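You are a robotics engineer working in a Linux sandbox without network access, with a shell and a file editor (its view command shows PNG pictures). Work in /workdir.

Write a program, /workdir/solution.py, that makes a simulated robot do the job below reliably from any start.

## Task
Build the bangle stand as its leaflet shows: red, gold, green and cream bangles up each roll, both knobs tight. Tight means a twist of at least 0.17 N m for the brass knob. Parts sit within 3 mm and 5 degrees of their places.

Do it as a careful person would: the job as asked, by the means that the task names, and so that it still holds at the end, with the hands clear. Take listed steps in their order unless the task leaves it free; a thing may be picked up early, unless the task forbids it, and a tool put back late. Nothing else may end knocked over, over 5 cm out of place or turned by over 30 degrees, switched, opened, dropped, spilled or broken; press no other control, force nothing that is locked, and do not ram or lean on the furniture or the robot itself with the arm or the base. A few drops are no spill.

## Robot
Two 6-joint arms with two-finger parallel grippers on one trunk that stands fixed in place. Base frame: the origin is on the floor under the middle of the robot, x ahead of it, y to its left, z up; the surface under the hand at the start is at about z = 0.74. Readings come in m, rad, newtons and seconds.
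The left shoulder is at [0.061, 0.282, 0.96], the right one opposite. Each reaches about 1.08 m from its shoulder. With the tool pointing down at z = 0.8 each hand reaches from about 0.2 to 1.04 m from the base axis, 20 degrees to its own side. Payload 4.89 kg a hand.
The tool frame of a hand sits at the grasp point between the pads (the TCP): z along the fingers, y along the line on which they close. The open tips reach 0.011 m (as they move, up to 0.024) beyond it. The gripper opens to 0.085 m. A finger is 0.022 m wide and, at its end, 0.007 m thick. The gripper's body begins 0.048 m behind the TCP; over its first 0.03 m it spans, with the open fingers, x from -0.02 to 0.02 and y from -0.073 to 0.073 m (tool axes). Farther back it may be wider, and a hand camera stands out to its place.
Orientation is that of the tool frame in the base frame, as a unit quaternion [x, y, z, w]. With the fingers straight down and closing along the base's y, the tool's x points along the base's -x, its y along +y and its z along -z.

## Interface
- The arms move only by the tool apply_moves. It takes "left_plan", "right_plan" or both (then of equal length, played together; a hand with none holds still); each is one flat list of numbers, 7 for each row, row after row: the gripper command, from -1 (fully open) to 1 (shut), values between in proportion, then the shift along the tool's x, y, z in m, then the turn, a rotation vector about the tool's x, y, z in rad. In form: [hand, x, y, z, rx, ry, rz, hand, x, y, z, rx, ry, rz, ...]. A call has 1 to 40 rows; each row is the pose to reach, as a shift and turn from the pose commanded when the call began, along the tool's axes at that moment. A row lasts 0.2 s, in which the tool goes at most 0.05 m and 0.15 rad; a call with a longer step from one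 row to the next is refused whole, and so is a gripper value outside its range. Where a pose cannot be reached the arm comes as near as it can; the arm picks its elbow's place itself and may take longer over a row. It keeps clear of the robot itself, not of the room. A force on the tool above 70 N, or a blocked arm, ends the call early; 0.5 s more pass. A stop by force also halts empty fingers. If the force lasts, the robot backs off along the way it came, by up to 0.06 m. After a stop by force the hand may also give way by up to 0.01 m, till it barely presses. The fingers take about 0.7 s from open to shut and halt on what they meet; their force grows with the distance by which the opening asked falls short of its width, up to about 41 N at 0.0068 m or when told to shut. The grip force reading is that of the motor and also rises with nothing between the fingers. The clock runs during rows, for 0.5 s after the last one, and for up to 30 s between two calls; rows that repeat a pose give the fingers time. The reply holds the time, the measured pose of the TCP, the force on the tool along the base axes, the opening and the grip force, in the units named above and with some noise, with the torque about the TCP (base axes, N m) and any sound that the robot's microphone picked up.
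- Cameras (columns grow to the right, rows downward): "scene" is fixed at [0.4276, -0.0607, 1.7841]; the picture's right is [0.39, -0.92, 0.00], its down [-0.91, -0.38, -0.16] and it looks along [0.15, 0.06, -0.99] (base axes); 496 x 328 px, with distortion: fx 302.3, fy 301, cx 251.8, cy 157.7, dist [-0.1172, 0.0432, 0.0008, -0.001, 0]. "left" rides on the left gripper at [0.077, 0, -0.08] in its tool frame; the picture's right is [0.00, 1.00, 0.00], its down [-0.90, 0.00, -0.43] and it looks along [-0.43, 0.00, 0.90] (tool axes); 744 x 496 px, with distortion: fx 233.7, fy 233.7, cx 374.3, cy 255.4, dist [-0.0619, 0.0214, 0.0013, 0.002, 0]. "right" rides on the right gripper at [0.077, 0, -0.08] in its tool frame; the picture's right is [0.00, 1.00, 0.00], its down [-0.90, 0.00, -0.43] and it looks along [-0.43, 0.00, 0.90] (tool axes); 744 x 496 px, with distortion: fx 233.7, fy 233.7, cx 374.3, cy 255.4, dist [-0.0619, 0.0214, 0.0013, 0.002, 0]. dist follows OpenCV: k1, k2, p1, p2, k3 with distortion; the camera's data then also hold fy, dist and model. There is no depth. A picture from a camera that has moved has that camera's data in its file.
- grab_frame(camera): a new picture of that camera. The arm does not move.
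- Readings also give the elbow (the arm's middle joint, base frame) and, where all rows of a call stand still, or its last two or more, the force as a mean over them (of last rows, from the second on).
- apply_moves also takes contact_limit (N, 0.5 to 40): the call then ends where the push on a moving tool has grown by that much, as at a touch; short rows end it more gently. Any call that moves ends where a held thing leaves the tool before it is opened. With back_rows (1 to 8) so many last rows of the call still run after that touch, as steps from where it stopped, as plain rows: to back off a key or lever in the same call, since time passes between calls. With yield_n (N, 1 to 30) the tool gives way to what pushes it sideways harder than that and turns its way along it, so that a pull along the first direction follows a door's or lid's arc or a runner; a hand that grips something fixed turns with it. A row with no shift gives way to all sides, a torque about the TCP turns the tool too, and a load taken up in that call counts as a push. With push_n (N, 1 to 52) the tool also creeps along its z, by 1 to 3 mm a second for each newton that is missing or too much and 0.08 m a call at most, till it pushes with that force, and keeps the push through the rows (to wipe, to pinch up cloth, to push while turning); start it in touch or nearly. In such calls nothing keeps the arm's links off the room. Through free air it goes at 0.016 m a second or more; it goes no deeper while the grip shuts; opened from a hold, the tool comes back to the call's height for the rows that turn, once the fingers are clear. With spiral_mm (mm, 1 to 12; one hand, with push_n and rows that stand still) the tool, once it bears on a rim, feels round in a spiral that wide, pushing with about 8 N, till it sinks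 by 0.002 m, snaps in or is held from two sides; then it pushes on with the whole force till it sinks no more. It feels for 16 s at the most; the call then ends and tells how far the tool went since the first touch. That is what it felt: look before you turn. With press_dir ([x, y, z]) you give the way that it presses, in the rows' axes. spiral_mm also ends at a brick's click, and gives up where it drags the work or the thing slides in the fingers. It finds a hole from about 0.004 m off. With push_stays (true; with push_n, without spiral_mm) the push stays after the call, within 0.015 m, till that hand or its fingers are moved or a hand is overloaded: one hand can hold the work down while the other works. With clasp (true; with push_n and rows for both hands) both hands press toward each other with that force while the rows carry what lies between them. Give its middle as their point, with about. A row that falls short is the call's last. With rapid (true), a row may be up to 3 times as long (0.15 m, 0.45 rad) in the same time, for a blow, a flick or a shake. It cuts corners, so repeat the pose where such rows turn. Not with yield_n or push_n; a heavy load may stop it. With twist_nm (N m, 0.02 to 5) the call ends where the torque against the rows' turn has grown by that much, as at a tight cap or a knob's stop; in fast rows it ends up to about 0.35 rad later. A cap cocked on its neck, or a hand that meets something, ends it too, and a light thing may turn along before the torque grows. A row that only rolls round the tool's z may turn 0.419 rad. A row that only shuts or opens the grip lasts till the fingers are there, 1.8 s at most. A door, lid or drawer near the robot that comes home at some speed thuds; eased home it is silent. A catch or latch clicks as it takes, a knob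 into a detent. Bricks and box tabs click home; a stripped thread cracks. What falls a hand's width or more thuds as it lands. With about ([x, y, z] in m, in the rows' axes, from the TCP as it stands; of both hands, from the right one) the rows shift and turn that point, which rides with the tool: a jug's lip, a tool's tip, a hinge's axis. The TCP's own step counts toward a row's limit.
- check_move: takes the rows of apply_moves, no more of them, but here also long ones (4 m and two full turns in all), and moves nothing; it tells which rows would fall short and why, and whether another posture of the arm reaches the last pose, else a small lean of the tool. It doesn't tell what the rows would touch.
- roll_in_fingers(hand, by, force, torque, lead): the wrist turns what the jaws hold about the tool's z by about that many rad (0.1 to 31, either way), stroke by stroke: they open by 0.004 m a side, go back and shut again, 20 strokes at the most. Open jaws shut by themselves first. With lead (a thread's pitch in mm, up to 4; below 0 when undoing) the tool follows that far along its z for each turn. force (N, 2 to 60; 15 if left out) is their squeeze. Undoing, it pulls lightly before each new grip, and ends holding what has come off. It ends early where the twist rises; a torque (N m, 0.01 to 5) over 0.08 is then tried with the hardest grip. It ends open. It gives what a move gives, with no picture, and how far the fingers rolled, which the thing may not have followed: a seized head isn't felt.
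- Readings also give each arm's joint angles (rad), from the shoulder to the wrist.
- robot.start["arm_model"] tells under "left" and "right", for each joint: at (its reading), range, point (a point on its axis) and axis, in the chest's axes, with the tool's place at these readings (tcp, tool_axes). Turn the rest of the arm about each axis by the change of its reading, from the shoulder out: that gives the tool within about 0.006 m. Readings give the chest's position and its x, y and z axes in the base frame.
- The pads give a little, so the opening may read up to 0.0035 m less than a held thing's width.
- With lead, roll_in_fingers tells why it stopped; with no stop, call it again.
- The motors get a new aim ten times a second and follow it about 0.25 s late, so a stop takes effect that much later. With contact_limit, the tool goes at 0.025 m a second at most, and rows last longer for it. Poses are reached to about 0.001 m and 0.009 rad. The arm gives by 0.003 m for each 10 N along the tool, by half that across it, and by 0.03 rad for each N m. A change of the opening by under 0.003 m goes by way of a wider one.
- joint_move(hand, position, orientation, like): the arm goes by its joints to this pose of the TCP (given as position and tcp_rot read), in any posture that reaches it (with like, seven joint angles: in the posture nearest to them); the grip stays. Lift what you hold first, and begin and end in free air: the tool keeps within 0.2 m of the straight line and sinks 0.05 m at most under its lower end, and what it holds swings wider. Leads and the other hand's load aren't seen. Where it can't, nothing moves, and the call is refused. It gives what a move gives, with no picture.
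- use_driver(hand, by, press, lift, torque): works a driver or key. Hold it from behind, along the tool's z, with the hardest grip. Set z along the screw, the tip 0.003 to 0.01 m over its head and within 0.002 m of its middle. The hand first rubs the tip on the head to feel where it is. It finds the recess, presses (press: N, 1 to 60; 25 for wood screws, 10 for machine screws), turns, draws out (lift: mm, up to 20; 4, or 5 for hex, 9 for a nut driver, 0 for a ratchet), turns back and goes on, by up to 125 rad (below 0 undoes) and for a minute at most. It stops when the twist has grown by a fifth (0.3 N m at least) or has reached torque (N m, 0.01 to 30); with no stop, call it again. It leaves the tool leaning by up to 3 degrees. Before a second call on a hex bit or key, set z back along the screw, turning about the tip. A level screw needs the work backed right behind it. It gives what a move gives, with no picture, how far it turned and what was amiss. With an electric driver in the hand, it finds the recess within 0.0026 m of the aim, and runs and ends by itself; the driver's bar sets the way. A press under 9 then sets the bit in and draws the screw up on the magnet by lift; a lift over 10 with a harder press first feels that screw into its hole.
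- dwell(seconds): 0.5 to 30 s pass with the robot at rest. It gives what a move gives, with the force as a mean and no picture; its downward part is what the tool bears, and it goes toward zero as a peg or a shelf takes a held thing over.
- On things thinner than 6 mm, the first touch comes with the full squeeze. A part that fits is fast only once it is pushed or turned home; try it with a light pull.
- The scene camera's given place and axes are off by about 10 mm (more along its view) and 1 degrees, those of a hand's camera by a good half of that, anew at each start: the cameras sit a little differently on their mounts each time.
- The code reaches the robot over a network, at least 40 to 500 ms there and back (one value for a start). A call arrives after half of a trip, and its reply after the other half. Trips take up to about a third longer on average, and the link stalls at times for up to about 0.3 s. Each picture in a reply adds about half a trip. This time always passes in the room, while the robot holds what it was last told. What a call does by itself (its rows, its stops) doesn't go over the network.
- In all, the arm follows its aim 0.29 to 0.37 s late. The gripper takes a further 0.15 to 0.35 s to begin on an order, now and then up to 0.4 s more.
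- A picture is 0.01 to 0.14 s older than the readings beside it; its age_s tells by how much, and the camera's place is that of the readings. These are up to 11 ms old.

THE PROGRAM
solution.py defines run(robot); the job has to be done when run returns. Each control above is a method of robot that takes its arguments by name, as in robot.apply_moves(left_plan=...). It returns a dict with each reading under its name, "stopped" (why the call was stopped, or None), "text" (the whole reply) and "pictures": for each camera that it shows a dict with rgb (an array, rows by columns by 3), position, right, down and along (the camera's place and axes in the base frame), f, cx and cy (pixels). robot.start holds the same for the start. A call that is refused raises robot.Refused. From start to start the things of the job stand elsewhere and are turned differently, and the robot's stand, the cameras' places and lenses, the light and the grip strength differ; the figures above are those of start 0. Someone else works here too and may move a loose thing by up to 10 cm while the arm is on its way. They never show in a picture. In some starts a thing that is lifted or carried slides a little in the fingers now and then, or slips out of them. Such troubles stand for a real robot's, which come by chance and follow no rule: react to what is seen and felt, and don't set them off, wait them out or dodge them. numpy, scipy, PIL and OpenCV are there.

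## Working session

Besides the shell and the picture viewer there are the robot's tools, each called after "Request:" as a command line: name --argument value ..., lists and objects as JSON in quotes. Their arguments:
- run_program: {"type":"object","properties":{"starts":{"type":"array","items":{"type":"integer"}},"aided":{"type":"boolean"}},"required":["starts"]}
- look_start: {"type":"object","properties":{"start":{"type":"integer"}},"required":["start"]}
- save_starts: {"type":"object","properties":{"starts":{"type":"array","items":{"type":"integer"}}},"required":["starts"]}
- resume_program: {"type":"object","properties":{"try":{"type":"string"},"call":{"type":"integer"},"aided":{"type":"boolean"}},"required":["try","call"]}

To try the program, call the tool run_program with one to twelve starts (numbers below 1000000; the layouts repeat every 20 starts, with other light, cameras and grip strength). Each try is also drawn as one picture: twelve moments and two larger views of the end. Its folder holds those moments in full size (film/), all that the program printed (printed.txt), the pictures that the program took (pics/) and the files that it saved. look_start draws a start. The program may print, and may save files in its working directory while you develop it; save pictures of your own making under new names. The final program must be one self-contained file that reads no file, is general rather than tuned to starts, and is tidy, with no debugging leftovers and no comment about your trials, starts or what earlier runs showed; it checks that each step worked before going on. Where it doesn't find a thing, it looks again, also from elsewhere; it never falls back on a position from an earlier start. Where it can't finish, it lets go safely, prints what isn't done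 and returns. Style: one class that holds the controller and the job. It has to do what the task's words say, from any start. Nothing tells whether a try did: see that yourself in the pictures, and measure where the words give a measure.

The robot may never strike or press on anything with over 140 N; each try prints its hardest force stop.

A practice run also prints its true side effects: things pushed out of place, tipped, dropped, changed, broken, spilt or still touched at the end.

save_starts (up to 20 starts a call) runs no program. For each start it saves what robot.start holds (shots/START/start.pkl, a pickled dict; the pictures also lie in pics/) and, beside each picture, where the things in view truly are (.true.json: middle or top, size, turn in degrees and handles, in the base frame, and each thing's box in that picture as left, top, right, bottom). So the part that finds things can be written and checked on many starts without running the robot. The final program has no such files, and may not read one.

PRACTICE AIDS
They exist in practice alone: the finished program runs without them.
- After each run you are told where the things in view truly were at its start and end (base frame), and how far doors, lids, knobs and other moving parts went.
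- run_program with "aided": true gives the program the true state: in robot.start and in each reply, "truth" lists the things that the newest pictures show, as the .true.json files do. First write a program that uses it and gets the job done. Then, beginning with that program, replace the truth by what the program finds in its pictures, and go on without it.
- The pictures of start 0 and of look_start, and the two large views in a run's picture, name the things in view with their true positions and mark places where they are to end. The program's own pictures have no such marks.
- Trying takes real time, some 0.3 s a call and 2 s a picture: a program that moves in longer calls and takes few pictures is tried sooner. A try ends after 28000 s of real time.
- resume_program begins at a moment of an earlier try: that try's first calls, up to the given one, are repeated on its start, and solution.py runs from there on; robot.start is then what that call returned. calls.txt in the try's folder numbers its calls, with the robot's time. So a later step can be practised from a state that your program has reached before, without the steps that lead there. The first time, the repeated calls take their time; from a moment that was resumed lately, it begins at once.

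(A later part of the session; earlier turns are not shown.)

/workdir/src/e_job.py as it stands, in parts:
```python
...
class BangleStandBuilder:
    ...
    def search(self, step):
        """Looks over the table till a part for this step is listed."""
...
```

```bash
cd /workdir; for s in 0 2; do sed -n '/> tighten/,/< tighten/p' runs/021_start$s/dbg.txt | cut -c1-215 | tail -34; done; grep -c "off aim" runs/021_start*/dbg.txt
```

```text
    #319 t=630.0 apply l n=2  p=[676.6, 108.7, 143.4] F=[1.3, 0.7, 0.2] T=[0.03, -0.07, 0.02] gap=0.0268 9.6  
    #320 t=632.8 apply l n=10 {'twist_nm': 0.1} p=[676.5, 107.8, 142.7] F=[1.7, -1.4, 1.7] T=[-0.06, -0.07, 0.01] gap=0.0268 9.3  
    #321 t=634.3 apply l n=2  p=[676.3, 108.6, 141.6] F=[-0.6, 0.6, 0.1] T=[-0.02, 0.02, 0.0] gap=0.0363 0.0  
    #322 t=637.3 apply l n=10  p=[676.6, 108.1, 142.1] F=[-0.2, -0.4, 0.0] T=[-0.02, 0.03, -0.02] gap=0.0363 0.1  
    #323 t=638.9 apply l n=2  p=[676.7, 108.3, 142.3] F=[0.2, 0.8, 0.4] T=[0.04, -0.04, 0.03] gap=0.0267 6.3  
    #324 t=641.6 apply l n=10 {'twist_nm': 0.1} p=[676.9, 108.1, 141.5] F=[-0.5, -0.1, 0.6] T=[0.0, 0.01, -0.01] gap=0.0267 6.3  
    #325 t=643.0 apply l n=2  p=[676.9, 108.1, 141.6] F=[0.3, 0.2, 0.2] T=[0.01, 0.01, -0.01] gap=0.0363 0.0  
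    #326 t=645.7 apply l n=10  p=[677.0, 108.1, 141.7] F=[0.0, 1.1, 0.0] T=[0.01, -0.03, -0.03] gap=0.0363 0.1  
    #327 t=647.3 apply l n=2  p=[676.9, 108.1, 141.7] F=[-0.9, 0.3, -0.4] T=[0.02, 0.01, -0.05] gap=0.026 6.3  
    #328 t=650.1 apply l n=10 {'twist_nm': 0.1} p=[676.8, 108.2, 140.8] F=[0.1, -0.7, -0.1] T=[0.01, -0.02, -0.08] gap=0.026 7.1 stopped in row 10 (left hand): the torque grew by the amount asked; the commanded pose
    #329 t=651.7 apply l n=2  p=[676.8, 108.1, 140.8] F=[0.9, 0.5, 0.3] T=[-0.01, -0.02, 0.01] gap=0.0366 0.1  
    #330 t=653.7 apply l n=6  p=[676.6, 108.1, 140.8] F=[-0.4, 1.3, -0.2] T=[0.02, 0.02, 0.0] gap=0.0366 0.0  
    #331 t=654.6 apply l n=1  p=[676.5, 108.2, 141.8] F=[0.0, -0.6, 0.0] T=[-0.02, -0.02, -0.02] gap=0.0366 0.1  
    #332 t=656.2 apply l n=2  p=[676.5, 108.2, 142.0] F=[-0.9, 2.3, 0.4] T=[0.05, 0.02, -0.02] gap=0.0263 40.7  
    #333 t=657.2 dwell l n=0 {'seconds': 0.5} p=[676.5, 108.2, 142.0] F=[-1.2, 1.2, 0.1] T=[0.13, 0.07, 0.0] gap=0.0263 41.1  
    #334 t=662.2 apply l n=40 {'twist_nm': 0.28} p=[676.6, 108.3, 142.0] F=[0.3, -0.8, -0.3] T=[0.37, 0.01, -0.17] gap=0.0258 40.7 stopped in row 11 (left hand): the torque grew by the amount asked; the commanded po
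    #335 t=663.2 dwell l n=0 {'seconds': 0.5} p=[676.6, 108.3, 142.0] F=[-0.1, -0.7, 0.2] T=[-0.12, -0.1, -0.14] gap=0.0258 40.7  
    #336 t=664.8 apply l n=2  p=[676.6, 108.3, 142.1] F=[1.1, 0.1, 0.3] T=[-0.03, -0.03, 0.01] gap=0.0362 0.1  
    #337 t=665.8 apply l n=1  p=[676.6, 108.3, 142.1] F=[0.1, -1.2, 0.7] T=[0.0, 0.04, 0.05] gap=0.0362 0.0  
    #338 t=666.7 apply l n=1  p=[677.2, 107.2, 142.0] F=[-0.2, -0.2, 0.0] T=[0.01, -0.02, 0.02] gap=0.0362 0.0  
    #339 t=668.3 apply l n=2  p=[676.9, 108.0, 142.2] F=[-3.3, 3.8, 1.2] T=[-0.24, -0.02, 0.04] gap=0.0271 40.6  
    #340 t=669.3 dwell l n=0 {'seconds': 0.5} p=[676.9, 108.0, 142.2] F=[-1.1, 2.7, -1.0] T=[-0.04, -0.11, -0.04] gap=0.0271 40.5  
    #341 t=673.5 apply l n=40 {'twist_nm': 0.32} p=[677.3, 108.1, 142.2] F=[-0.4, 0.9, 0.3] T=[0.0, -0.07, -0.22] gap=0.0261 40.9 stopped in row 13 (left hand): the torque grew by the amount asked; the commanded pos
    #342 t=674.6 dwell l n=0 {'seconds': 0.5} p=[677.3, 108.1, 142.2] F=[-1.5, 2.0, 1.4] T=[-0.19, 0.07, 0.0] gap=0.0261 40.6  
    #343 t=676.3 apply l n=2  p=[677.3, 108.1, 142.2] F=[-0.8, 0.1, 0.3] T=[0.02, 0.02, 0.01] gap=0.0363 0.2  
    #344 t=677.3 apply l n=1  p=[677.3, 108.1, 142.2] F=[-0.7, -0.4, -0.6] T=[0.01, 0.02, -0.01] gap=0.0363 0.0  
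    #345 t=678.2 apply l n=1  p=[677.3, 108.1, 142.2] F=[-0.2, -0.2, -0.4] T=[0.04, 0.0, 0.01] gap=0.0363 0.0  
    #346 t=679.8 apply l n=2  p=[677.3, 108.0, 142.3] F=[0.6, 0.7, 1.1] T=[0.21, 0.07, 0.01] gap=0.027 40.7  
    #347 t=680.9 dwell l n=0 {'seconds': 0.5} p=[677.3, 108.1, 142.3] F=[1.5, -0.7, 0.3] T=[0.26, 0.05, -0.09] gap=0.027 40.5  
    #348 t=685.8 apply l n=40 {'twist_nm': 0.37} p=[677.4, 108.3, 142.3] F=[-1.2, 1.5, 1.9] T=[-0.22, 0.06, -0.09] gap=0.0262 40.5 stopped in row 16 (left hand): the torque grew by the amount asked; the commanded po
    #349 t=686.8 dwell l n=0 {'seconds': 0.5} p=[677.4, 108.3, 142.3] F=[1.4, -1.7, -0.3] T=[0.25, -0.08, -0.13] gap=0.0262 40.8  
    #350 t=688.4 apply l n=2  p=[677.4, 108.3, 142.3] F=[-0.6, 0.1, 0.2] T=[-0.02, -0.02, 0.0] gap=0.0363 0.3  
    #351 t=689.9 apply l n=4  p=[677.3, 108.1, 174.5] F=[0.0, 0.5, 0.5] T=[-0.02, 0.03, 0.03] gap=0.0363 0.0  
  < tighten = False
    #336 t=657.5 apply l n=2  p=[586.9, -68.9, 139.7] F=[0.0, -0.2, -0.7] T=[0.0, -0.02, -0.01] gap=0.0363 0.1  
    #337 t=660.3 apply l n=10  p=[587.1, -69.0, 139.8] F=[0.3, 0.6, -0.1] T=[0.0, 0.0, -0.01] gap=0.0363 0.2  
    #338 t=661.2 apply l n=1  p=[587.3, -69.1, 141.0] F=[-0.2, 0.0, -0.2] T=[0.01, -0.01, -0.01] gap=0.0363 0.0  
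    #339 t=662.7 apply l n=2  p=[587.4, -69.0, 141.1] F=[0.2, 0.8, 0.3] T=[0.01, 0.01, 0.02] gap=0.0261 4.7  
    #340 t=666.7 apply l n=10 {'twist_nm': 0.1} p=[587.4, -69.1, 140.2] F=[2.6, -0.3, 1.5] T=[0.02, -0.06, 0.06] gap=0.0269 5.9  
    #341 t=668.2 apply l n=2  p=[586.7, -69.2, 139.9] F=[0.4, -1.7, 1.0] T=[-0.01, 0.01, 0.02] gap=0.0365 0.1  
    #342 t=671.0 apply l n=10  p=[587.2, -69.2, 140.1] F=[-0.3, 0.0, 0.9] T=[0.01, -0.02, -0.03] gap=0.0365 0.0  
    #343 t=671.9 apply l n=1  p=[587.6, -68.3, 141.3] F=[0.3, 0.6, 0.3] T=[0.03, -0.01, -0.02] gap=0.0365 0.1  
    #344 t=673.6 apply l n=2  p=[587.2, -68.5, 141.2] F=[-2.2, 0.3, -0.1] T=[0.03, -0.01, -0.02] gap=0.0259 4.8  
    #345 t=675.9 apply l n=10 {'twist_nm': 0.1} p=[586.5, -69.2, 140.6] F=[-0.2, -1.2, 1.3] T=[0.05, 0.05, 0.03] gap=0.0268 6.3 stopped in row 6 (left hand): the torque grew by the amount asked; the commanded pose i
    #346 t=677.4 apply l n=2  p=[586.4, -69.3, 140.6] F=[0.1, 0.3, -0.2] T=[0.0, 0.02, -0.06] gap=0.0366 0.0  
    #347 t=678.3 apply l n=1  p=[586.4, -69.3, 140.6] F=[1.3, -0.1, 0.3] T=[0.04, 0.03, 0.01] gap=0.0366 0.0  
    #348 t=679.3 apply l n=1  p=[587.4, -69.2, 141.6] F=[0.6, -0.1, 0.5] T=[0.02, 0.02, -0.01] gap=0.0366 0.0  
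    #349 t=681.0 apply l n=2  p=[587.4, -69.1, 141.6] F=[-0.4, 0.4, 0.3] T=[0.02, 0.02, 0.0] gap=0.0267 32.2  
    #350 t=682.1 dwell l n=0 {'seconds': 0.5} p=[587.4, -69.1, 141.6] F=[0.2, 0.8, 0.3] T=[-0.03, -0.01, 0.0] gap=0.0267 31.7  
    #351 t=685.0 apply l n=40 {'twist_nm': 0.28} p=[587.9, -69.0, 141.6] F=[0.4, 0.6, 0.0] T=[-0.09, 0.0, -0.2] gap=0.026 32.0 stopped in row 9 (left hand): the torque grew by the amount asked; the commanded pose is
    #352 t=686.0 dwell l n=0 {'seconds': 0.5} p=[587.9, -69.0, 141.6] F=[-0.7, -1.0, 0.7] T=[0.06, -0.12, -0.11] gap=0.026 31.9  
    #353 t=687.6 apply l n=2  p=[587.9, -69.0, 141.7] F=[-0.3, -0.5, 0.2] T=[-0.01, -0.02, 0.0] gap=0.0365 0.1  
    #354 t=688.5 apply l n=1  p=[587.9, -69.0, 141.7] F=[0.7, -0.5, -0.1] T=[-0.02, -0.03, 0.0] gap=0.0365 0.1  
    #355 t=689.4 apply l n=1  p=[587.9, -69.0, 141.7] F=[0.5, 0.1, 0.3] T=[-0.01, -0.04, 0.02] gap=0.0365 0.0  
    #356 t=691.0 apply l n=2  p=[587.9, -68.9, 141.8] F=[0.9, 0.9, -0.3] T=[-0.04, 0.03, 0.02] gap=0.0267 31.6  
    #357 t=692.0 dwell l n=0 {'seconds': 0.5} p=[587.9, -68.9, 141.8] F=[0.1, 0.7, 0.2] T=[0.05, -0.02, -0.04] gap=0.0267 31.7  
    #358 t=695.4 apply l n=40 {'twist_nm': 0.32} p=[588.0, -69.0, 141.8] F=[0.1, 0.2, -0.2] T=[0.03, -0.04, -0.07] gap=0.026 32.0 stopped in row 10 (left hand): the torque grew by the amount asked; the commanded pos
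    #359 t=696.4 dwell l n=0 {'seconds': 0.5} p=[588.0, -69.0, 141.8] F=[0.3, 0.0, 0.2] T=[0.09, -0.1, -0.02] gap=0.026 31.7  
    #360 t=698.0 apply l n=2  p=[588.0, -69.0, 141.9] F=[0.2, 0.7, 0.2] T=[-0.02, -0.01, 0.02] gap=0.0363 0.1  
    #361 t=698.9 apply l n=1  p=[588.1, -69.0, 141.9] F=[-0.6, 0.5, 0.3] T=[-0.02, -0.04, 0.04] gap=0.0363 0.1  
    #362 t=699.9 apply l n=1  p=[587.1, -69.3, 141.7] F=[-0.2, 0.7, -0.1] T=[0.0, 0.01, -0.01] gap=0.0363 0.0  
    #363 t=701.4 apply l n=2  p=[587.3, -69.2, 141.0] F=[-0.6, 0.0, 1.0] T=[0.02, 0.03, -0.01] gap=0.0271 31.3  
    #364 t=702.4 dwell l n=0 {'seconds': 0.5} p=[587.3, -69.2, 141.0] F=[-0.5, 0.2, -0.1] T=[0.01, -0.03, -0.01] gap=0.0271 31.0  
    #365 t=705.9 apply l n=40 {'twist_nm': 0.29000000000000004} p=[587.8, -69.1, 140.5] F=[-0.4, -0.6, 1.0] T=[-0.07, -0.01, -0.15] gap=0.0261 32.1 stopped in row 10 (left hand): the torque grew by the amount asked;
    #366 t=707.0 dwell l n=0 {'seconds': 0.5} p=[587.8, -69.1, 140.5] F=[-0.4, -0.2, 0.4] T=[0.12, -0.05, -0.09] gap=0.0261 31.2  
    #367 t=708.5 apply l n=2  p=[587.8, -69.1, 140.6] F=[-0.5, -0.2, -0.4] T=[-0.01, 0.02, 0.01] gap=0.0362 0.1  
    #368 t=710.1 apply l n=4  p=[587.7, -69.1, 173.0] F=[-0.7, -0.8, 0.2] T=[0.03, 0.0, 0.02] gap=0.0362 0.0  
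  < tighten = False
runs/021_start0/dbg.txt:0
runs/021_start1/dbg.txt:6
runs/021_start2/dbg.txt:7
runs/021_start8/dbg.txt:3
```

```bash
cd /workdir && cat dev/e8.py | cut -c1-220; for r in 009 010 011; do ls -d runs/${r}_*; done; grep -l "twist" runs/0{05,06,07,08,09,10,11}_*/solution.py
```

```text
def run(robot):
    c = C(robot); rel=c.rel; h='right'
    c.grip['right']=1-2*0.022/0.085
    def tr(name):
        r=c.shot(h,'t'); print([ (t['centre'],t['yaw'],t['tilt']) for t in r['truth'] if t['name'] in name])
    def twist(a,step,lead=0.0,**kw):
        n=int(np.ceil(abs(a)/step)); rows=[]
        for i in range(1,n+1): rows+=[c.grip[h],0,0,lead*a/6.283*i/n,0,0,a*i/n]
        j0=c.last[h+'_joint angles'][6]
        c.last=robot.apply_moves(**{h+'_plan':[float(x) for x in rows]},**kw)
        j1=c.last[h+'_joint angles'][6]; p,R=c.cmd[h]
        done=a if not c.last['stopped'] else j1-j0
        c.cmd[h]=(p-[0,0,lead*done/6.283],R*Ro.from_rotvec([0,0,done])); c.rep(h,'twist %.2f j %.2f'%(j1-j0,j1))
        if c.last['stopped']: print(c.last['stopped'])
    c.cmd[h]=(np.array([0.6843,0.0039,0.8892]),down(0))
    c.fingers(h,0.036); c.go(h,[0.6857,0.0036,0.8892],down(0),v=0.001,contact_limit=5); tr(['brass knob'])
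    for k in range(9):
        twist(-2.6-c.last[h+'_joint angles'][6],0.41)
        c.fingers(h,0.0245)
        try: twist(5.2,0.41,0.00125,twist_nm=0.1)
        except robot.Refused as e:
            print('refused',e); twist(5.2,0.41,0,twist_nm=0.1); c.cmd[h]
        st=c.last['stopped']; tr(['brass knob','granite base'])
        if st: break
        c.fingers(h,0.036); c.go(h,[0.6857,0.0036,0.8892-0.00103*(k+1)])
    c.dwell(h,1.0)
    c.fingers(h,0.036); twist(-1.5-c.last[h+'_joint angles'][6],0.41); c.fingers(h,0.0); c.dwell(h,1.0)
    for k in range(24):
        twist(0.04,0.02); c.dwell(h,0.6)
        if k%4==3: tr(['brass knob','granite base'])
    c.save()
runs/009_start0
runs/010_start0
runs/011_start1
runs/011_start11
runs/011_start15
runs/011_start2
runs/011_start3
runs/011_start4
runs/011_start6
runs/011_start8
runs/010_start0/solution.py
```

```bash
cd /workdir && for s in 1 8; do sed -n '/> tighten/,/< tighten/p' runs/021_start$s/dbg.txt | grep -E "twist|dwell" | sed -e 's/stopped in row \([0-9]*\).*/STOP \1/' | cut -c1-170; done;  sed -n '/> tighten/,/< tighten/p' runs/021_start2/dbg.txt | grep -E "twist" | sed -e 's/stopped in row \([0-9]*\).*/STOP \1/' | cut -c1-170; grep -m1 "torque grew" runs/021_start2/dbg.txt | cut -c150-500
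```

```text
    #295 t=650.9 apply l n=10 {'twist_nm': 0.1} p=[637.8, 11.3, 147.9] F=[0.4, -2.6, -0.5] T=[-0.07, -0.03, 0.0] gap=0.0262 5.1  
    #299 t=660.4 apply l n=10 {'twist_nm': 0.1} p=[637.8, 12.0, 147.0] F=[-0.3, -0.6, -0.1] T=[0.0, 0.0, 0.06] gap=0.026 3.9  
    #303 t=670.0 apply l n=10 {'twist_nm': 0.1} p=[637.5, 11.0, 146.4] F=[-1.4, -5.6, 0.0] T=[-0.08, 0.02, 0.04] gap=0.0261 6.7  
    #307 t=680.2 apply l n=10 {'twist_nm': 0.1} p=[637.8, 11.6, 145.5] F=[0.4, 0.2, 0.3] T=[-0.01, -0.03, 0.0] gap=0.0259 3.5  
    #311 t=690.0 apply l n=10 {'twist_nm': 0.1} p=[637.6, 10.4, 144.9] F=[-1.2, -5.7, -0.1] T=[-0.11, 0.03, -0.01] gap=0.026 6.3  
    #315 t=700.0 apply l n=10 {'twist_nm': 0.1} p=[638.0, 11.5, 144.2] F=[-0.2, -0.2, -0.3] T=[-0.02, 0.02, 0.04] gap=0.0261 4.1  
    #319 t=709.6 apply l n=10 {'twist_nm': 0.1} p=[637.5, 11.0, 143.2] F=[0.6, -5.5, 0.6] T=[-0.11, 0.02, 0.03] gap=0.026 7.2  
    #323 t=719.6 apply l n=10 {'twist_nm': 0.1} p=[638.0, 12.3, 142.6] F=[1.8, -0.5, 0.1] T=[-0.03, -0.02, 0.01] gap=0.0261 4.3  
    #327 t=729.1 apply l n=10 {'twist_nm': 0.1} p=[638.1, 12.3, 141.8] F=[1.3, -0.3, 0.1] T=[0.01, 0.01, 0.04] gap=0.026 3.4  
    #331 t=739.1 apply l n=10 {'twist_nm': 0.1} p=[637.9, 11.9, 141.0] F=[0.4, -0.6, 0.0] T=[0.01, 0.04, 0.04] gap=0.0268 5.4  
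    #336 t=750.5 apply l n=10 {'twist_nm': 0.1} p=[637.8, 12.7, 140.2] F=[-0.1, 0.7, -0.8] T=[0.01, -0.02, -0.05] gap=0.0267 8.1 STOP 10
    #341 t=758.8 dwell l n=0 {'seconds': 0.5} p=[638.7, 12.4, 141.6] F=[-0.7, 1.4, 0.2] T=[0.08, -0.01, 0.02] gap=0.0268 35.9  
    #342 t=763.5 apply l n=40 {'twist_nm': 0.26} p=[638.7, 12.3, 141.6] F=[-0.5, 1.0, 0.7] T=[0.19, -0.02, -0.04] gap=0.0268 36.0 STOP 8
    #343 t=764.8 dwell l n=0 {'seconds': 0.5} p=[638.7, 12.3, 141.6] F=[-0.5, 0.4, 0.5] T=[0.24, -0.05, 0.03] gap=0.0268 35.4  
    #348 t=772.2 dwell l n=0 {'seconds': 0.5} p=[637.4, 12.1, 141.5] F=[1.3, -1.5, 0.1] T=[-0.12, 0.03, -0.01] gap=0.026 36.2  
    #349 t=773.9 apply l n=40 {'twist_nm': 0.29000000000000004} p=[637.4, 12.1, 141.5] F=[1.2, 0.3, 0.0] T=[-0.24, 0.03, -0.08] gap=0.026 35.8 STOP 3
    #350 t=775.2 dwell l n=0 {'seconds': 0.5} p=[637.4, 12.1, 141.5] F=[0.0, -0.8, -0.5] T=[-0.2, 0.0, 0.03] gap=0.026 36.0  
    #355 t=782.6 dwell l n=0 {'seconds': 0.5} p=[638.0, 12.1, 142.4] F=[-1.1, 0.8, 0.0] T=[-0.12, 0.03, -0.02] gap=0.0262 35.8  
    #356 t=784.0 apply l n=40 {'twist_nm': 0.30000000000000004} p=[638.0, 12.1, 142.4] F=[0.4, -0.7, -0.4] T=[-0.05, 0.07, -0.19] gap=0.0262 36.2 STOP 3
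    #357 t=785.3 dwell l n=0 {'seconds': 0.5} p=[638.0, 12.1, 142.3] F=[-1.3, 1.4, 0.5] T=[0.21, -0.04, -0.1] gap=0.0262 35.7  
    #293 t=605.2 apply l n=10 {'twist_nm': 0.1} p=[697.1, -28.9, 148.1] F=[2.1, -1.8, 0.8] T=[-0.01, 0.01, 0.01] gap=0.026 6.0  
    #297 t=614.3 apply l n=10 {'twist_nm': 0.1} p=[697.3, -28.8, 147.9] F=[1.0, 0.2, 1.8] T=[-0.01, 0.03, 0.04] gap=0.0261 4.4  
    #301 t=623.2 apply l n=10 {'twist_nm': 0.1} p=[697.2, -28.8, 146.3] F=[1.5, 0.4, 1.0] T=[-0.02, -0.01, 0.0] gap=0.0261 7.9  
    #305 t=632.1 apply l n=10 {'twist_nm': 0.1} p=[697.4, -28.2, 146.1] F=[3.5, 0.9, -0.5] T=[0.03, -0.02, 0.05] gap=0.0258 4.9  
    #309 t=641.2 apply l n=10 {'twist_nm': 0.1} p=[697.1, -29.2, 144.9] F=[0.2, 1.6, 0.2] T=[-0.01, -0.03, 0.01] gap=0.0268 6.2  
    #313 t=650.2 apply l n=10 {'twist_nm': 0.1} p=[696.9, -29.6, 144.3] F=[2.3, -3.4, -0.6] T=[-0.01, 0.0, -0.01] gap=0.0269 9.1  
    #317 t=659.0 apply l n=10 {'twist_nm': 0.1} p=[697.0, -29.2, 143.5] F=[1.8, -2.9, -0.4] T=[-0.03, 0.0, 0.0] gap=0.0268 7.1  
    #321 t=667.9 apply l n=10 {'twist_nm': 0.1} p=[696.8, -29.5, 142.7] F=[2.2, -1.8, -0.7] T=[-0.05, -0.05, 0.01] gap=0.0261 5.8  
    #325 t=677.0 apply l n=10 {'twist_nm': 0.1} p=[697.0, -28.8, 142.4] F=[2.9, 0.3, 3.2] T=[0.0, -0.01, -0.02] gap=0.0269 6.3  
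    #329 t=685.9 apply l n=10 {'twist_nm': 0.1} p=[696.7, -29.3, 140.9] F=[-0.7, -0.1, 3.1] T=[0.01, 0.04, 0.02] gap=0.0267 9.2  
    #334 t=697.5 apply l n=10 {'twist_nm': 0.1} p=[697.0, -28.7, 140.5] F=[-0.3, 0.1, 0.7] T=[-0.03, -0.04, 0.07] gap=0.0265 8.7  
    #339 t=705.9 apply l n=10 {'twist_nm': 0.1} p=[697.0, -28.5, 140.6] F=[-0.3, 0.6, -0.3] T=[0.01, 0.02, 0.01] gap=0.0268 8.6 STOP 3
    #344 t=712.9 dwell l n=0 {'seconds': 0.5} p=[697.8, -28.9, 143.0] F=[-1.8, 0.9, 0.7] T=[0.08, 0.02, 0.03] gap=0.0263 42.4  
    #345 t=715.1 apply l n=40 {'twist_nm': 0.25} p=[697.8, -29.0, 143.0] F=[0.5, 0.2, 0.5] T=[0.03, 0.01, -0.04] gap=0.0263 43.3 STOP 4
    #346 t=716.2 dwell l n=0 {'seconds': 0.5} p=[697.8, -29.0, 143.0] F=[0.1, -0.6, 0.4] T=[-0.1, 0.01, -0.02] gap=0.0263 42.6  
    #351 t=723.1 dwell l n=0 {'seconds': 0.5} p=[696.7, -29.3, 142.1] F=[1.3, -2.1, 0.7] T=[-0.04, 0.03, 0.09] gap=0.0266 43.0  
    #352 t=724.3 apply l n=40 {'twist_nm': 0.19000000000000003} p=[696.7, -29.3, 142.1] F=[0.1, -1.1, 0.3] T=[0.0, 0.01, -0.27] gap=0.026 42.8 STOP 3
    #353 t=725.5 dwell l n=0 {'seconds': 0.5} p=[696.7, -29.3, 142.1] F=[0.9, 1.4, 1.2] T=[-0.08, -0.03, -0.12] gap=0.026 43.0  
    #358 t=732.0 dwell l n=0 {'seconds': 0.5} p=[697.5, -28.8, 142.3] F=[0.1, 0.2, 0.4] T=[-0.07, -0.03, 0.02] gap=0.0261 42.9  
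    #359 t=733.2 apply l n=40 {'twist_nm': 0.26} p=[697.5, -28.8, 142.3] F=[0.7, -1.1, -0.3] T=[0.07, -0.02, -0.26] gap=0.0261 42.8 STOP 3
    #360 t=734.4 dwell l n=0 {'seconds': 0.5} p=[697.5, -28.8, 142.3] F=[0.0, 1.6, 0.4] T=[0.0, -0.03, -0.13] gap=0.0261 43.0  
    #289 t=557.5 apply l n=10 {'twist_nm': 0.1} p=[587.5, -68.3, 147.9] F=[3.1, -0.2, 0.7] T=[-0.02, 0.0, 0.01] gap=0.027 7.2  
    #293 t=566.1 apply l n=10 {'twist_nm': 0.1} p=[587.5, -68.1, 146.7] F=[1.3, 0.1, 0.5] T=[0.02, 0.0, 0.03] gap=0.0265 5.0  
    #297 t=574.7 apply l n=10 {'twist_nm': 0.1} p=[587.5, -68.5, 145.9] F=[0.3, 0.2, 0.4] T=[-0.02, 0.0, 0.0] gap=0.0261 5.3  
    #301 t=583.3 apply l n=10 {'twist_nm': 0.1} p=[587.4, -69.0, 145.3] F=[-0.9, 1.8, -0.4] T=[0.05, 0.05, 0.03] gap=0.0264 3.8  
    #305 t=591.9 apply l n=10 {'twist_nm': 0.1} p=[587.6, -68.1, 143.7] F=[2.9, 0.9, -0.4] T=[0.01, 0.0, 0.06] gap=0.026 4.7  
    #309 t=600.4 apply l n=10 {'twist_nm': 0.1} p=[587.5, -68.6, 143.9] F=[3.3, 0.9, -0.3] T=[0.04, 0.01, 0.02] gap=0.0261 3.8  
    #313 t=609.0 apply l n=10 {'twist_nm': 0.1} p=[587.7, -68.0, 142.6] F=[-0.4, 3.5, 0.2] T=[0.1, -0.01, -0.01] gap=0.026 6.2  
    #317 t=617.5 apply l n=10 {'twist_nm': 0.1} p=[587.5, -69.2, 141.9] F=[-1.1, 2.0, 0.9] T=[0.05, 0.02, 0.02] gap=0.0265 4.1  
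    #321 t=626.1 apply l n=10 {'twist_nm': 0.1} p=[587.4, -68.9, 141.7] F=[-1.1, 3.9, -0.5] T=[0.0, -0.02, -0.03] gap=0.0259 5.5  
    #325 t=634.6 apply l n=10 {'twist_nm': 0.1} p=[587.3, -68.8, 139.8] F=[0.1, -0.3, 0.4] T=[0.0, 0.0, 0.04] gap=0.0261 3.1  
    #330 t=645.3 apply l n=10 {'twist_nm': 0.1} p=[587.4, -68.9, 140.5] F=[0.4, -0.1, -0.2] T=[0.0, 0.03, -0.01] gap=0.0268 5.6  
    #335 t=656.0 apply l n=10 {'twist_nm': 0.1} p=[587.4, -68.9, 139.8] F=[0.7, 0.4, -0.3] T=[-0.04, 0.01, 0.07] gap=0.027 5.5  
    #340 t=666.7 apply l n=10 {'twist_nm': 0.1} p=[587.4, -69.1, 140.2] F=[2.6, -0.3, 1.5] T=[0.02, -0.06, 0.06] gap=0.0269 5.9  
    #345 t=675.9 apply l n=10 {'twist_nm': 0.1} p=[586.5, -69.2, 140.6] F=[-0.2, -1.2, 1.3] T=[0.05, 0.05, 0.03] gap=0.0268 6.3 STOP 6
    #351 t=685.0 apply l n=40 {'twist_nm': 0.28} p=[587.9, -69.0, 141.6] F=[0.4, 0.6, 0.0] T=[-0.09, 0.0, -0.2] gap=0.026 32.0 STOP 9
    #358 t=695.4 apply l n=40 {'twist_nm': 0.32} p=[588.0, -69.0, 141.8] F=[0.1, 0.2, -0.2] T=[0.03, -0.04, -0.07] gap=0.026 32.0 STOP 10
    #365 t=705.9 apply l n=40 {'twist_nm': 0.29000000000000004} p=[587.8, -69.1, 140.5] F=[-0.4, -0.6, 1.0] T=[-0.07, -0.01, -0.15] gap=0.0261 32.1 STOP 10
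t hand): the torque grew by the amount asked; the commanded pose is now the measured one 
```

```bash
cd /workdir && cut -c1-190 runs/010_start0/printed.txt | tail -62; grep -n "def rep" -A8 dev/lib0.py | cut -c1-250
```

```text
twist 1.80 j -0.80 right t 435.3 p [0.6854 0.0041 0.8826] err [-0.3  0.5  1. ] rot [ 0.  0. -2.] F [-0.7, 0.4, -0.1] T [0.02, 0.0, -0.01] gap 0.0263 10.8 stopped in row 6 (right hand):
stopped in row 6 (right hand): the torque grew by the amount asked; the commanded pose is now the measured one
[([0.681, 0.056, 0.802], -85.0, 0), ([0.783, 0.304, 0.751], 158.0, 0), ([0.685, 0.004, 0.863], 147.0, 0)]
dwell right t 436.9 p [0.6854 0.0041 0.8827] err [-0.3  0.5  1.1] rot [ 0.  0. 11.] F [-0.9, 0.3, 1.0] T [-0.02, -0.01, 0.02] gap 0.0263 9.9 
go right t 438.7 p [0.6854 0.0041 0.8827] err [-0.3  0.5  1.1] rot [ 0.  0. 11.] F [0.2, -0.2, 0.3] T [0.01, 0.02, 0.0] gap 0.036 0.1 
twist -0.69 j -1.50 right t 439.8 p [0.6854 0.0042 0.8827] err [-0.3  0.6  1.1] rot [-0. -0. 12.] F [-0.4, 0.0, 0.2] T [-0.01, 0.04, -0.02] gap 0.036 0.0 
go right t 441.6 p [0.6852 0.0041 0.8827] err [-0.5  0.5  1.1] rot [-0. -0. 15.] F [-0.5, 0.5, -0.2] T [-0.01, 0.02, 0.02] gap 0.027 40.8 
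dwell right t 443.1 p [0.6852 0.0041 0.8827] err [-0.5  0.5  1.1] rot [-0. -0. 12.] F [-0.9, -1.6, 0.2] T [-0.06, -0.03, 0.02] gap 0.027 40.7 
twist 0.04 j -1.47 right t 444.3 p [0.6852 0.0042 0.8827] err [-0.5  0.6  1.1] rot [-0. -0. 18.] F [-0.4, 0.0, 0.6] T [-0.01, -0.03, 0.16] gap 0.0264 40.5 
dwell right t 445.5 p [0.6852 0.0042 0.8827] err [-0.5  0.6  1.1] rot [-0. -0. 15.] F [-0.3, 0.4, -0.8] T [-0.02, -0.06, 0.1] gap 0.0264 40.7 
twist 0.04 j -1.42 right t 446.6 p [0.6852 0.0042 0.8827] err [-0.5  0.6  1.1] rot [-0. -0. 15.] F [0.2, 0.1, 0.2] T [0.02, -0.04, 0.11] gap 0.0264 41.0 
dwell right t 447.8 p [0.6852 0.0042 0.8827] err [-0.5  0.6  1.1] rot [-0. -0. 12.] F [-0.2, 0.1, 0.7] T [0.01, 0.02, 0.05] gap 0.0264 40.5 
twist 0.04 j -1.38 right t 448.9 p [0.6852 0.0043 0.8827] err [-0.5  0.7  1.1] rot [-0. -0. 15.] F [0.3, 0.2, 0.0] T [0.02, -0.01, 0.22] gap 0.0264 40.4 
dwell right t 450.1 p [0.6852 0.0043 0.8827] err [-0.5  0.7  1.1] rot [-0. -0. 10.] F [0.5, 0.2, 0.1] T [-0.02, -0.02, 0.07] gap 0.0264 41.4 
twist 0.03 j -1.35 right t 451.2 p [0.6852 0.0043 0.8827] err [-0.5  0.7  1.1] rot [-0. -0. 19.] F [-0.4, 0.6, -0.1] T [-0.01, -0.03, 0.28] gap 0.0259 41.0 
dwell right t 452.4 p [0.6852 0.0043 0.8827] err [-0.5  0.7  1.1] rot [-0. -0. 14.] F [0.4, -0.4, -0.2] T [-0.1, -0.06, 0.11] gap 0.0259 40.8 
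[([0.681, 0.056, 0.802], -85.0, 0), ([0.783, 0.304, 0.751], 158.0, 0), ([0.685, 0.004, 0.863], 145.0, 0)]
twist 0.03 j -1.31 right t 453.6 p [0.6852 0.0044 0.8827] err [-0.5  0.8  1.1] rot [-0. -0. 21.] F [-0.4, 0.1, -0.4] T [0.06, 0.0, 0.24] gap 0.0259 40.9 
dwell right t 454.9 p [0.6852 0.0044 0.8827] err [-0.5  0.8  1.1] rot [-0. -0. 17.] F [0.1, -0.1, 0.1] T [0.08, 0.11, 0.1] gap 0.0259 40.8 
twist 0.03 j -1.27 right t 456.1 p [0.6852 0.0043 0.8827] err [-0.5  0.7  1.1] rot [ 3.  0. 24.] F [-0.4, 2.9, 0.9] T [0.0, 0.04, 0.3] gap 0.0259 40.9 
dwell right t 457.2 p [0.6852 0.0043 0.8827] err [-0.5  0.7  1.1] rot [ 1.  1. 20.] F [-1.4, 4.0, -0.2] T [-0.01, -0.01, 0.14] gap 0.0259 40.6 
twist 0.04 j -1.23 right t 458.4 p [0.6852 0.0042 0.8827] err [-0.5  0.6  1.1] rot [ 3.  0. 22.] F [-0.4, 0.3, 0.1] T [-0.02, -0.01, 0.41] gap 0.0259 41.3 
dwell right t 459.6 p [0.6852 0.0042 0.8827] err [-0.5  0.6  1.1] rot [ 3.  0. 17.] F [1.3, 0.0, -0.3] T [-0.08, -0.06, 0.23] gap 0.0259 41.1 
twist 0.04 j -1.19 right t 460.7 p [0.6853 0.0043 0.8827] err [-0.4  0.7  1.1] rot [ 1.  1. 23.] F [-3.0, -1.8, 1.2] T [-0.01, 0.01, 0.4] gap 0.0259 41.1 
dwell right t 461.9 p [0.6853 0.0043 0.8827] err [-0.4  0.7  1.1] rot [ 1.  1. 15.] F [-3.1, -2.1, -0.1] T [-0.16, -0.04, 0.23] gap 0.0259 40.6 
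[([0.681, 0.056, 0.802], -85.0, 0), ([0.783, 0.304, 0.751], 158.0, 0), ([0.685, 0.004, 0.863], 137.0, 0)]
twist 0.03 j -1.15 right t 463.1 p [0.6853 0.0044 0.8827] err [-0.4  0.8  1.1] rot [ 3. -0. 22.] F [-0.9, 0.6, 0.4] T [-0.07, -0.04, 0.43] gap 0.0259 40.6 
dwell right t 464.3 p [0.6853 0.0044 0.8827] err [-0.4  0.8  1.1] rot [ 1.  1. 15.] F [1.1, -0.7, -0.5] T [0.13, 0.15, 0.2] gap 0.0259 41.1 
twist 0.03 j -1.12 right t 465.5 p [0.6854 0.0044 0.8824] err [-0.3  0.8  0.8] rot [ 1.  1. 27.] F [-0.7, 0.5, -0.1] T [-0.06, 0.0, 0.5] gap 0.0259 40.6 
dwell right t 466.6 p [0.6854 0.0044 0.8824] err [-0.3  0.8  0.8] rot [ 1.  1. 20.] F [-1.2, 0.3, 1.2] T [0.18, 0.11, 0.29] gap 0.0259 40.0 
twist 0.03 j -1.08 right t 467.8 p [0.6854 0.0042 0.8824] err [-0.3  0.6  0.8] rot [ 4.  1. 30.] F [-0.5, 2.7, -0.1] T [0.02, 0.02, 0.45] gap 0.0263 40.7 
dwell right t 468.9 p [0.6854 0.0041 0.8824] err [-0.3  0.5  0.8] rot [ 4.  1. 23.] F [-1.0, 3.6, -0.1] T [-0.09, -0.17, 0.3] gap 0.0263 41.0 
twist 0.03 j -1.04 right t 470.1 p [0.6854 0.0042 0.8824] err [-0.3  0.6  0.8] rot [ 2.  1. 28.] F [-1.0, 0.2, 0.1] T [-0.03, -0.01, 0.55] gap 0.0263 40.7 
dwell right t 471.2 p [0.6854 0.0042 0.8824] err [-0.3  0.6  0.8] rot [ 0.  3. 22.] F [1.4, -1.0, -0.9] T [0.05, 0.01, 0.33] gap 0.0263 41.1 
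[([0.681, 0.056, 0.802], -85.0, 0), ([0.783, 0.304, 0.751], 158.0, 0), ([0.685, 0.004, 0.863], 131.0, 0)]
twist 0.03 j -1.00 right t 472.5 p [0.6854 0.0043 0.8824] err [-0.3  0.7  0.8] rot [ 2.  1. 31.] F [0.7, 0.1, 0.1] T [-0.03, 0.01, 0.58] gap 0.0263 40.4 
dwell right t 473.6 p [0.6854 0.0042 0.8824] err [-0.3  0.6  0.8] rot [ 2.  1. 24.] F [-0.9, 0.8, 1.0] T [-0.07, -0.12, 0.39] gap 0.0263 40.5 
twist 0.03 j -0.96 right t 474.8 p [0.6854 0.0043 0.8824] err [-0.3  0.7  0.8] rot [ 3. -0. 30.] F [0.1, 0.0, 0.4] T [0.02, 0.04, 0.52] gap 0.0263 40.9 
dwell right t 476.0 p [0.6854 0.0043 0.8824] err [-0.3  0.7  0.8] rot [ 1. -2. 24.] F [2.1, -0.2, -0.7] T [0.15, 0.18, 0.2] gap 0.0263 40.6 
twist 0.03 j -0.92 right t 477.2 p [0.6854 0.0044 0.8824] err [-0.3  0.8  0.8] rot [ 3. -0. 30.] F [0.2, -0.1, -0.7] T [-0.03, -0.08, 0.48] gap 0.0266 41.0 
dwell right t 478.3 p [0.6854 0.0044 0.8824] err [-0.3  0.8  0.8] rot [ 3. -0. 26.] F [0.7, -0.7, 0.1] T [0.18, 0.15, 0.26] gap 0.0266 40.6 
twist 0.04 j -0.87 right t 479.5 p [0.6854 0.0044 0.8823] err [-0.3  0.8  0.7] rot [ 3. -0. 24.] F [0.0, 0.2, 0.0] T [0.01, -0.03, 0.48] gap 0.0266 41.4 
dwell right t 480.6 p [0.6854 0.0044 0.8823] err [-0.3  0.8  0.7] rot [ 4.  1. 20.] F [-0.5, 0.5, 1.1] T [-0.11, -0.1, 0.35] gap 0.0266 40.9 
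[([0.681, 0.056, 0.802], -86.0, 0), ([0.783, 0.304, 0.751], 158.0, 0), ([0.685, 0.004, 0.863], 128.0, 0)]
twist 0.04 j -0.83 right t 481.9 p [0.6854 0.0045 0.8823] err [-0.3  0.9  0.7] rot [ 3. -0. 24.] F [-0.4, -0.3, 0.7] T [-0.02, -0.07, 0.42] gap 0.0266 40.9 
dwell right t 483.1 p [0.6854 0.0045 0.8823] err [-0.3  0.9  0.7] rot [ 4.  1. 20.] F [-0.8, 0.1, 1.3] T [-0.11, -0.09, 0.39] gap 0.0266 41.0 
twist 0.04 j -0.79 right t 484.2 p [0.6854 0.0042 0.8823] err [-0.3  0.6  0.7] rot [ 2.  1. 24.] F [-1.4, 2.7, 0.9] T [0.02, 0.0, 0.37] gap 0.0266 40.7 
dwell right t 485.4 p [0.6854 0.0041 0.8823] err [-0.3  0.5  0.7] rot [ 2.  1. 18.] F [-3.2, 2.2, 0.7] T [0.13, -0.02, 0.25] gap 0.0266 41.0 
twist 0.04 j -0.75 right t 486.5 p [0.6853 0.004  0.8823] err [-0.4  0.4  0.7] rot [ 2.  1. 22.] F [-0.8, -0.4, 0.8] T [0.03, 0.0, 0.37] gap 0.0266 40.6 
dwell right t 487.6 p [0.6853 0.004  0.8823] err [-0.4  0.4  0.7] rot [ 4.  0. 18.] F [-1.2, -1.1, 1.1] T [-0.15, -0.19, 0.23] gap 0.0266 40.7 
twist 0.04 j -0.71 right t 488.8 p [0.6854 0.0041 0.8823] err [-0.3  0.5  0.7] rot [ 4.  0. 19.] F [0.9, -0.1, 0.2] T [-0.01, -0.01, 0.35] gap 0.0266 41.2 
dwell right t 490.0 p [0.6853 0.0041 0.8823] err [-0.4  0.5  0.7] rot [ 3. -1. 15.] F [0.7, 0.1, 0.4] T [0.15, 0.14, 0.15] gap 0.0266 40.7 
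[([0.681, 0.055, 0.802], -86.0, 0), ([0.783, 0.304, 0.751], 158.0, 0), ([0.685, 0.004, 0.863], 127.0, 0)]
twist 0.03 j -0.67 right t 491.2 p [0.6853 0.0041 0.8823] err [-0.4  0.5  0.7] rot [ 0.  0. 22.] F [-0.1, -0.3, 0.0] T [0.0, -0.03, 0.28] gap 0.0266 40.6 
dwell right t 492.4 p [0.6853 0.0041 0.8823] err [-0.4  0.5  0.7] rot [ 0.  0. 18.] F [-1.1, -0.7, 0.6] T [0.11, 0.15, 0.16] gap 0.0266 41.2 
twist 0.04 j -0.63 right t 493.5 p [0.6854 0.0041 0.8823] err [-0.3  0.5  0.7] rot [ 0.  0. 20.] F [0.5, 0.1, 0.2] T [0.01, 0.04, 0.2] gap 0.0266 41.3 
dwell right t 494.7 p [0.6854 0.0041 0.8823] err [-0.3  0.5  0.7] rot [ 0.  0. 18.] F [-0.2, 0.2, 0.6] T [0.01, -0.01, 0.22] gap 0.0266 40.7 
twist 0.04 j -0.59 right t 495.8 p [0.6854 0.0041 0.8823] err [-0.3  0.5  0.7] rot [ 1. -2. 22.] F [-0.5, 0.4, 1.0] T [0.02, 0.0, 0.19] gap 0.0266 40.9 
dwell right t 497.0 p [0.6854 0.0041 0.8823] err [-0.3  0.5  0.7] rot [ 1. -2. 16.] F [0.7, 0.2, 0.3] T [-0.05, -0.08, 0.12] gap 0.0266 40.4 
twist 0.04 j -0.55 right t 498.1 p [0.6854 0.0041 0.8823] err [-0.3  0.5  0.7] rot [ 1. -2. 16.] F [-1.3, -0.2, 0.3] T [-0.01, -0.03, 0.11] gap 0.0264 41.1 
dwell right t 499.4 p [0.6854 0.0041 0.8823] err [-0.3  0.5  0.7] rot [ 1. -2. 15.] F [-0.7, 0.5, 0.9] T [-0.05, -0.08, 0.07] gap 0.0264 40.7 
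[([0.681, 0.055, 0.802], -86.0, 0), ([0.783, 0.304, 0.751], 158.0, 0), ([0.685, 0.004, 0.863], 126.0, 0)]
13:    def rep(s,h,tag):
14-        p,R=s.pose(h); pc,Rc=s.cmd[h]; L=s.last
15-        print(tag,h,'t',L.get('clock'),'p',np.round(p,4),'err',np.round((p-pc)*1000,1),'rot',np.round((R*Rc.inv()).as_rotvec()*1000,0),'F',L[h+'_ft_force'],'T',L[h+'_ft_torque'],'gap',L[h+'_finger_gap'],L[h+'_gripper_force'],(L['stopped'] or '')[:
16-        extra=[l for l in L['text'].split('\n') if not l.startswith(('left_','right_','chest','clock','left joints','right joints','stopped in row'))]
17-        if extra: print('   TEXT',extra)
18-    def go(s, h, p=None, R=None, v=0.04, hold=0, **kw):
19-        p0, R0 = s.cmd[h]
20-        R = R0 if R is None else R
21-        p = p0 if p is None else np.array(p,float)
```

```bash
cd /workdir && cat > tmp/summ.py <<'P'
import sys,re,glob,numpy as np
for pat in sys.argv[1:]:
  for d in sorted(glob.glob(f'/workdir/runs/{pat}*')):
    try: L=open(d+'/dbg.txt').read().split('\n')
    except Exception: continue
    print('==',d.split('/')[-1]); call=0; kind=''; ev=[]; last=None; ntight=0
    for i,l in enumerate(L):
        s=l.strip()
        m=re.match(r'#(\d+)',s)
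        if m: call=int(m.group(1))
        if s.startswith('> pick'): kind=re.findall(r'kind=(\w+) colour=(\w+)',s)[0]; kind=kind[0] if kind[1]=='None' else kind[1]
        if s.startswith('hold'):
            h=np.array([float(x) for x in re.findall(r'-?\d+\.?\d*',s)])
            if 'pick' in L[i-1]: h0=h
            elif np.abs(h-last).max()>0.01: ev.append(f'#{call} {kind} hold change {(h-last).round(1).tolist()}')
            last=h
        if s.startswith('TRUE hold') and 'check_load' in L[i+1] and last is not None:
            t=np.array([float(x) for x in re.findall(r'-?\d+\.?\d*',s)])
            if np.abs(t[:3]-last[:3]).max()>1.6 or t[3]>1: ev.append(f'#{call} {kind} TRUE-hold {(t[:3]-last[:3]).round(1).tolist()} tilt {t[3]}')
        if 'spiral_mm' in s: ev.append(f'#{call} {kind} spiral '+s[s.find("first touch"):][:50])
        if s.startswith('!! off') and max(abs(float(x)) for x in re.findall(r'-?\d+\.?\d*',s))>2.5: ev.append(f'#{call} {s}')
        if re.match(r'< \w+ = (False|None)$',s) and not re.match(r'< (search|explore|fit_next)',s): ev.append(f'#{call} {kind} {s}')
        if s.startswith('#') and ('stopped' in s) and 'as much as was asked' not in s and 'torque grew' not in s: ev.append(f'#{call} {kind} '+s[s.find('stopped'):][:150])
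        if 'out of reach' in s: ev.append(f'#{call} out of reach')
        if s.startswith('#') and re.search(r"\['",s) and 'spiral' not in s: ev.append(f'#{call} {kind} '+s[s.find("['"):][:120])
        if 'Traceback' in s: ev.append('TRACEBACK')
    for e in ev[:int(__import__('os').environ.get('N',25))]: print('  ',e)
P
python3 tmp/summ.py 021; grep -h "off aim" -B1 runs/021_start{1,2,8}/dbg.txt | grep -v "^--" | paste - - | tr -s ' '
```

```text
== 021_start0
   #54 roll hold change [-0.6, 0.0, 0.8, 0.0, 0.1, 0.0]
   #74 roll hold change [-0.9, 0.0, 1.2, 0.0, 0.2, 0.0]
   #94 red TRUE-hold [-1.8, 0.2, -0.4] tilt 0.0
   #114 red TRUE-hold [-1.9, -0.1, -0.4] tilt 0.0
   #133 gold hold change [-1.1, 0.0, 2.6, 0.0, -2.8, 0.0]
   #258 bar hold change [0.7, 0.0, -0.5, -0.1, 1.7, 0.0]
   #261 bar spiral first touch: [-0.0005, 0.0013, -0.0123]']
   #261 bar stopped in row 4 (right hand): it sank and bears again, or is held from two sides; the commanded pose is now the measured one ['the right tool went si
   #351 knob < tighten = False
== 021_start1
   #53 roll hold change [0.6, 0.0, -0.5, 0.0, 0.0, 0.0]
   #73 roll hold change [-0.6, 0.0, 1.1, 0.0, 0.1, 0.0]
   #92 red TRUE-hold [-1.7, -0.6, -0.3] tilt 0.0
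   #191 green TRUE-hold [-1.8, 0.1, -0.5] tilt 0.0
   #244 bar < look_closely = None
   #245 bar < pick = None
   #247 bar < pick = None
   #259 bar hold change [0.3, 0.0, -1.0, 0.0, 0.7, 0.0]
   #262 bar spiral first touch: [0.0004, -0.0006, -0.0123]']
   #262 bar stopped in row 4 (right hand): it sank and bears again, or is held from two sides; the commanded pose is now the measured one ['the right tool went si
   #359 knob < tighten = False
== 021_start2
   #112 red TRUE-hold [-1.9, -0.5, 0.1] tilt 0.0
   #250 bar hold change [1.3, 0.0, -2.5, 0.0, 1.5, 0.0]
   #253 bar spiral first touch: [-0.0013, -0.0013, -0.0002]']
   #253 bar stopped in row 4 (right hand): it sank and bears again, or is held from two sides; the commanded pose is now the measured one ['the right tool went si
   #253 bar < seat = False
   #255 bar TRUE-hold [-1.7, -0.4, 2.3] tilt 0.0
   #255 bar hold change [-0.8, 0.0, 1.0, 0.0, 0.6, 0.0]
   #258 bar spiral first touch: [-0.0014, 0.0003, -0.0124]']
   #258 bar stopped in row 4 (right hand): it sank and bears again, or is held from two sides; the commanded pose is now the measured one ['the right tool went si
   #368 knob < tighten = False
== 021_start8
   #114 red TRUE-hold [-2.0, 0.0, 0.2] tilt 0.0
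   #256 bar spiral first touch: [-0.001, -0.0004, -0.0124]']
   #256 bar stopped in row 4 (right hand): it sank and bears again, or is held from two sides; the commanded pose is now the measured one ['the right tool went si
   #275 knob hold change [-1.5, 0.0, 1.7, 0.0, -1.1, 0.0]
   #277 knob TRUE-hold [1.0, 0.4, -1.8] tilt 1.0
   #279 knob TRUE-hold [1.5, 0.0, -1.6] tilt 1.0
   #282 knob spiral first touch: [0.0029, -0.0019, -0.005]']
   #282 knob stopped in row 4 (left hand): it sank and bears again, or is held from two sides; the commanded pose is now the measured one ['the left tool went sinc
   #362 knob < tighten = False
 #27 picture 11	 !! off aim [-0.3 0.6 -2.3]
 #63 picture 23	 !! off aim [ 2. -0.7 -0.7]
 #122 picture 38	 !! off aim [-1.1 -0.4 -2.1]
 #184 picture 54	 !! off aim [-2.1 1.1 -0.1]
 #196 picture 57	 !! off aim [ 2.2 -1.4 0.5]
 #271 picture 77	 !! off aim [ 0.8 -0.6 -2.2]
 #117 picture 37	 !! off aim [-2.2 1.5 -1.4]
 #140 picture 43	 !! off aim [-2.1 0.6 0.3]
 #150 picture 46	 !! off aim [2.3 0.8 0.5]
 #155 picture 47	 !! off aim [-0.3 2.1 -0.3]
 #166 picture 50	 !! off aim [ 1. 2.2 -0.4]
 #192 picture 57	 !! off aim [-0.2 -0.1 2. ]
 #221 picture 64	 !! off aim [ 0.9 -0.9 -2.1]
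 #5 picture 1	 !! off aim [ 0.5 -2. 0.2]
 #44 picture 18	 !! off aim [ 2.2 -0.1 -1.7]
 #84 picture 28	 !! off aim [-1.5 -2. 0.5]
```

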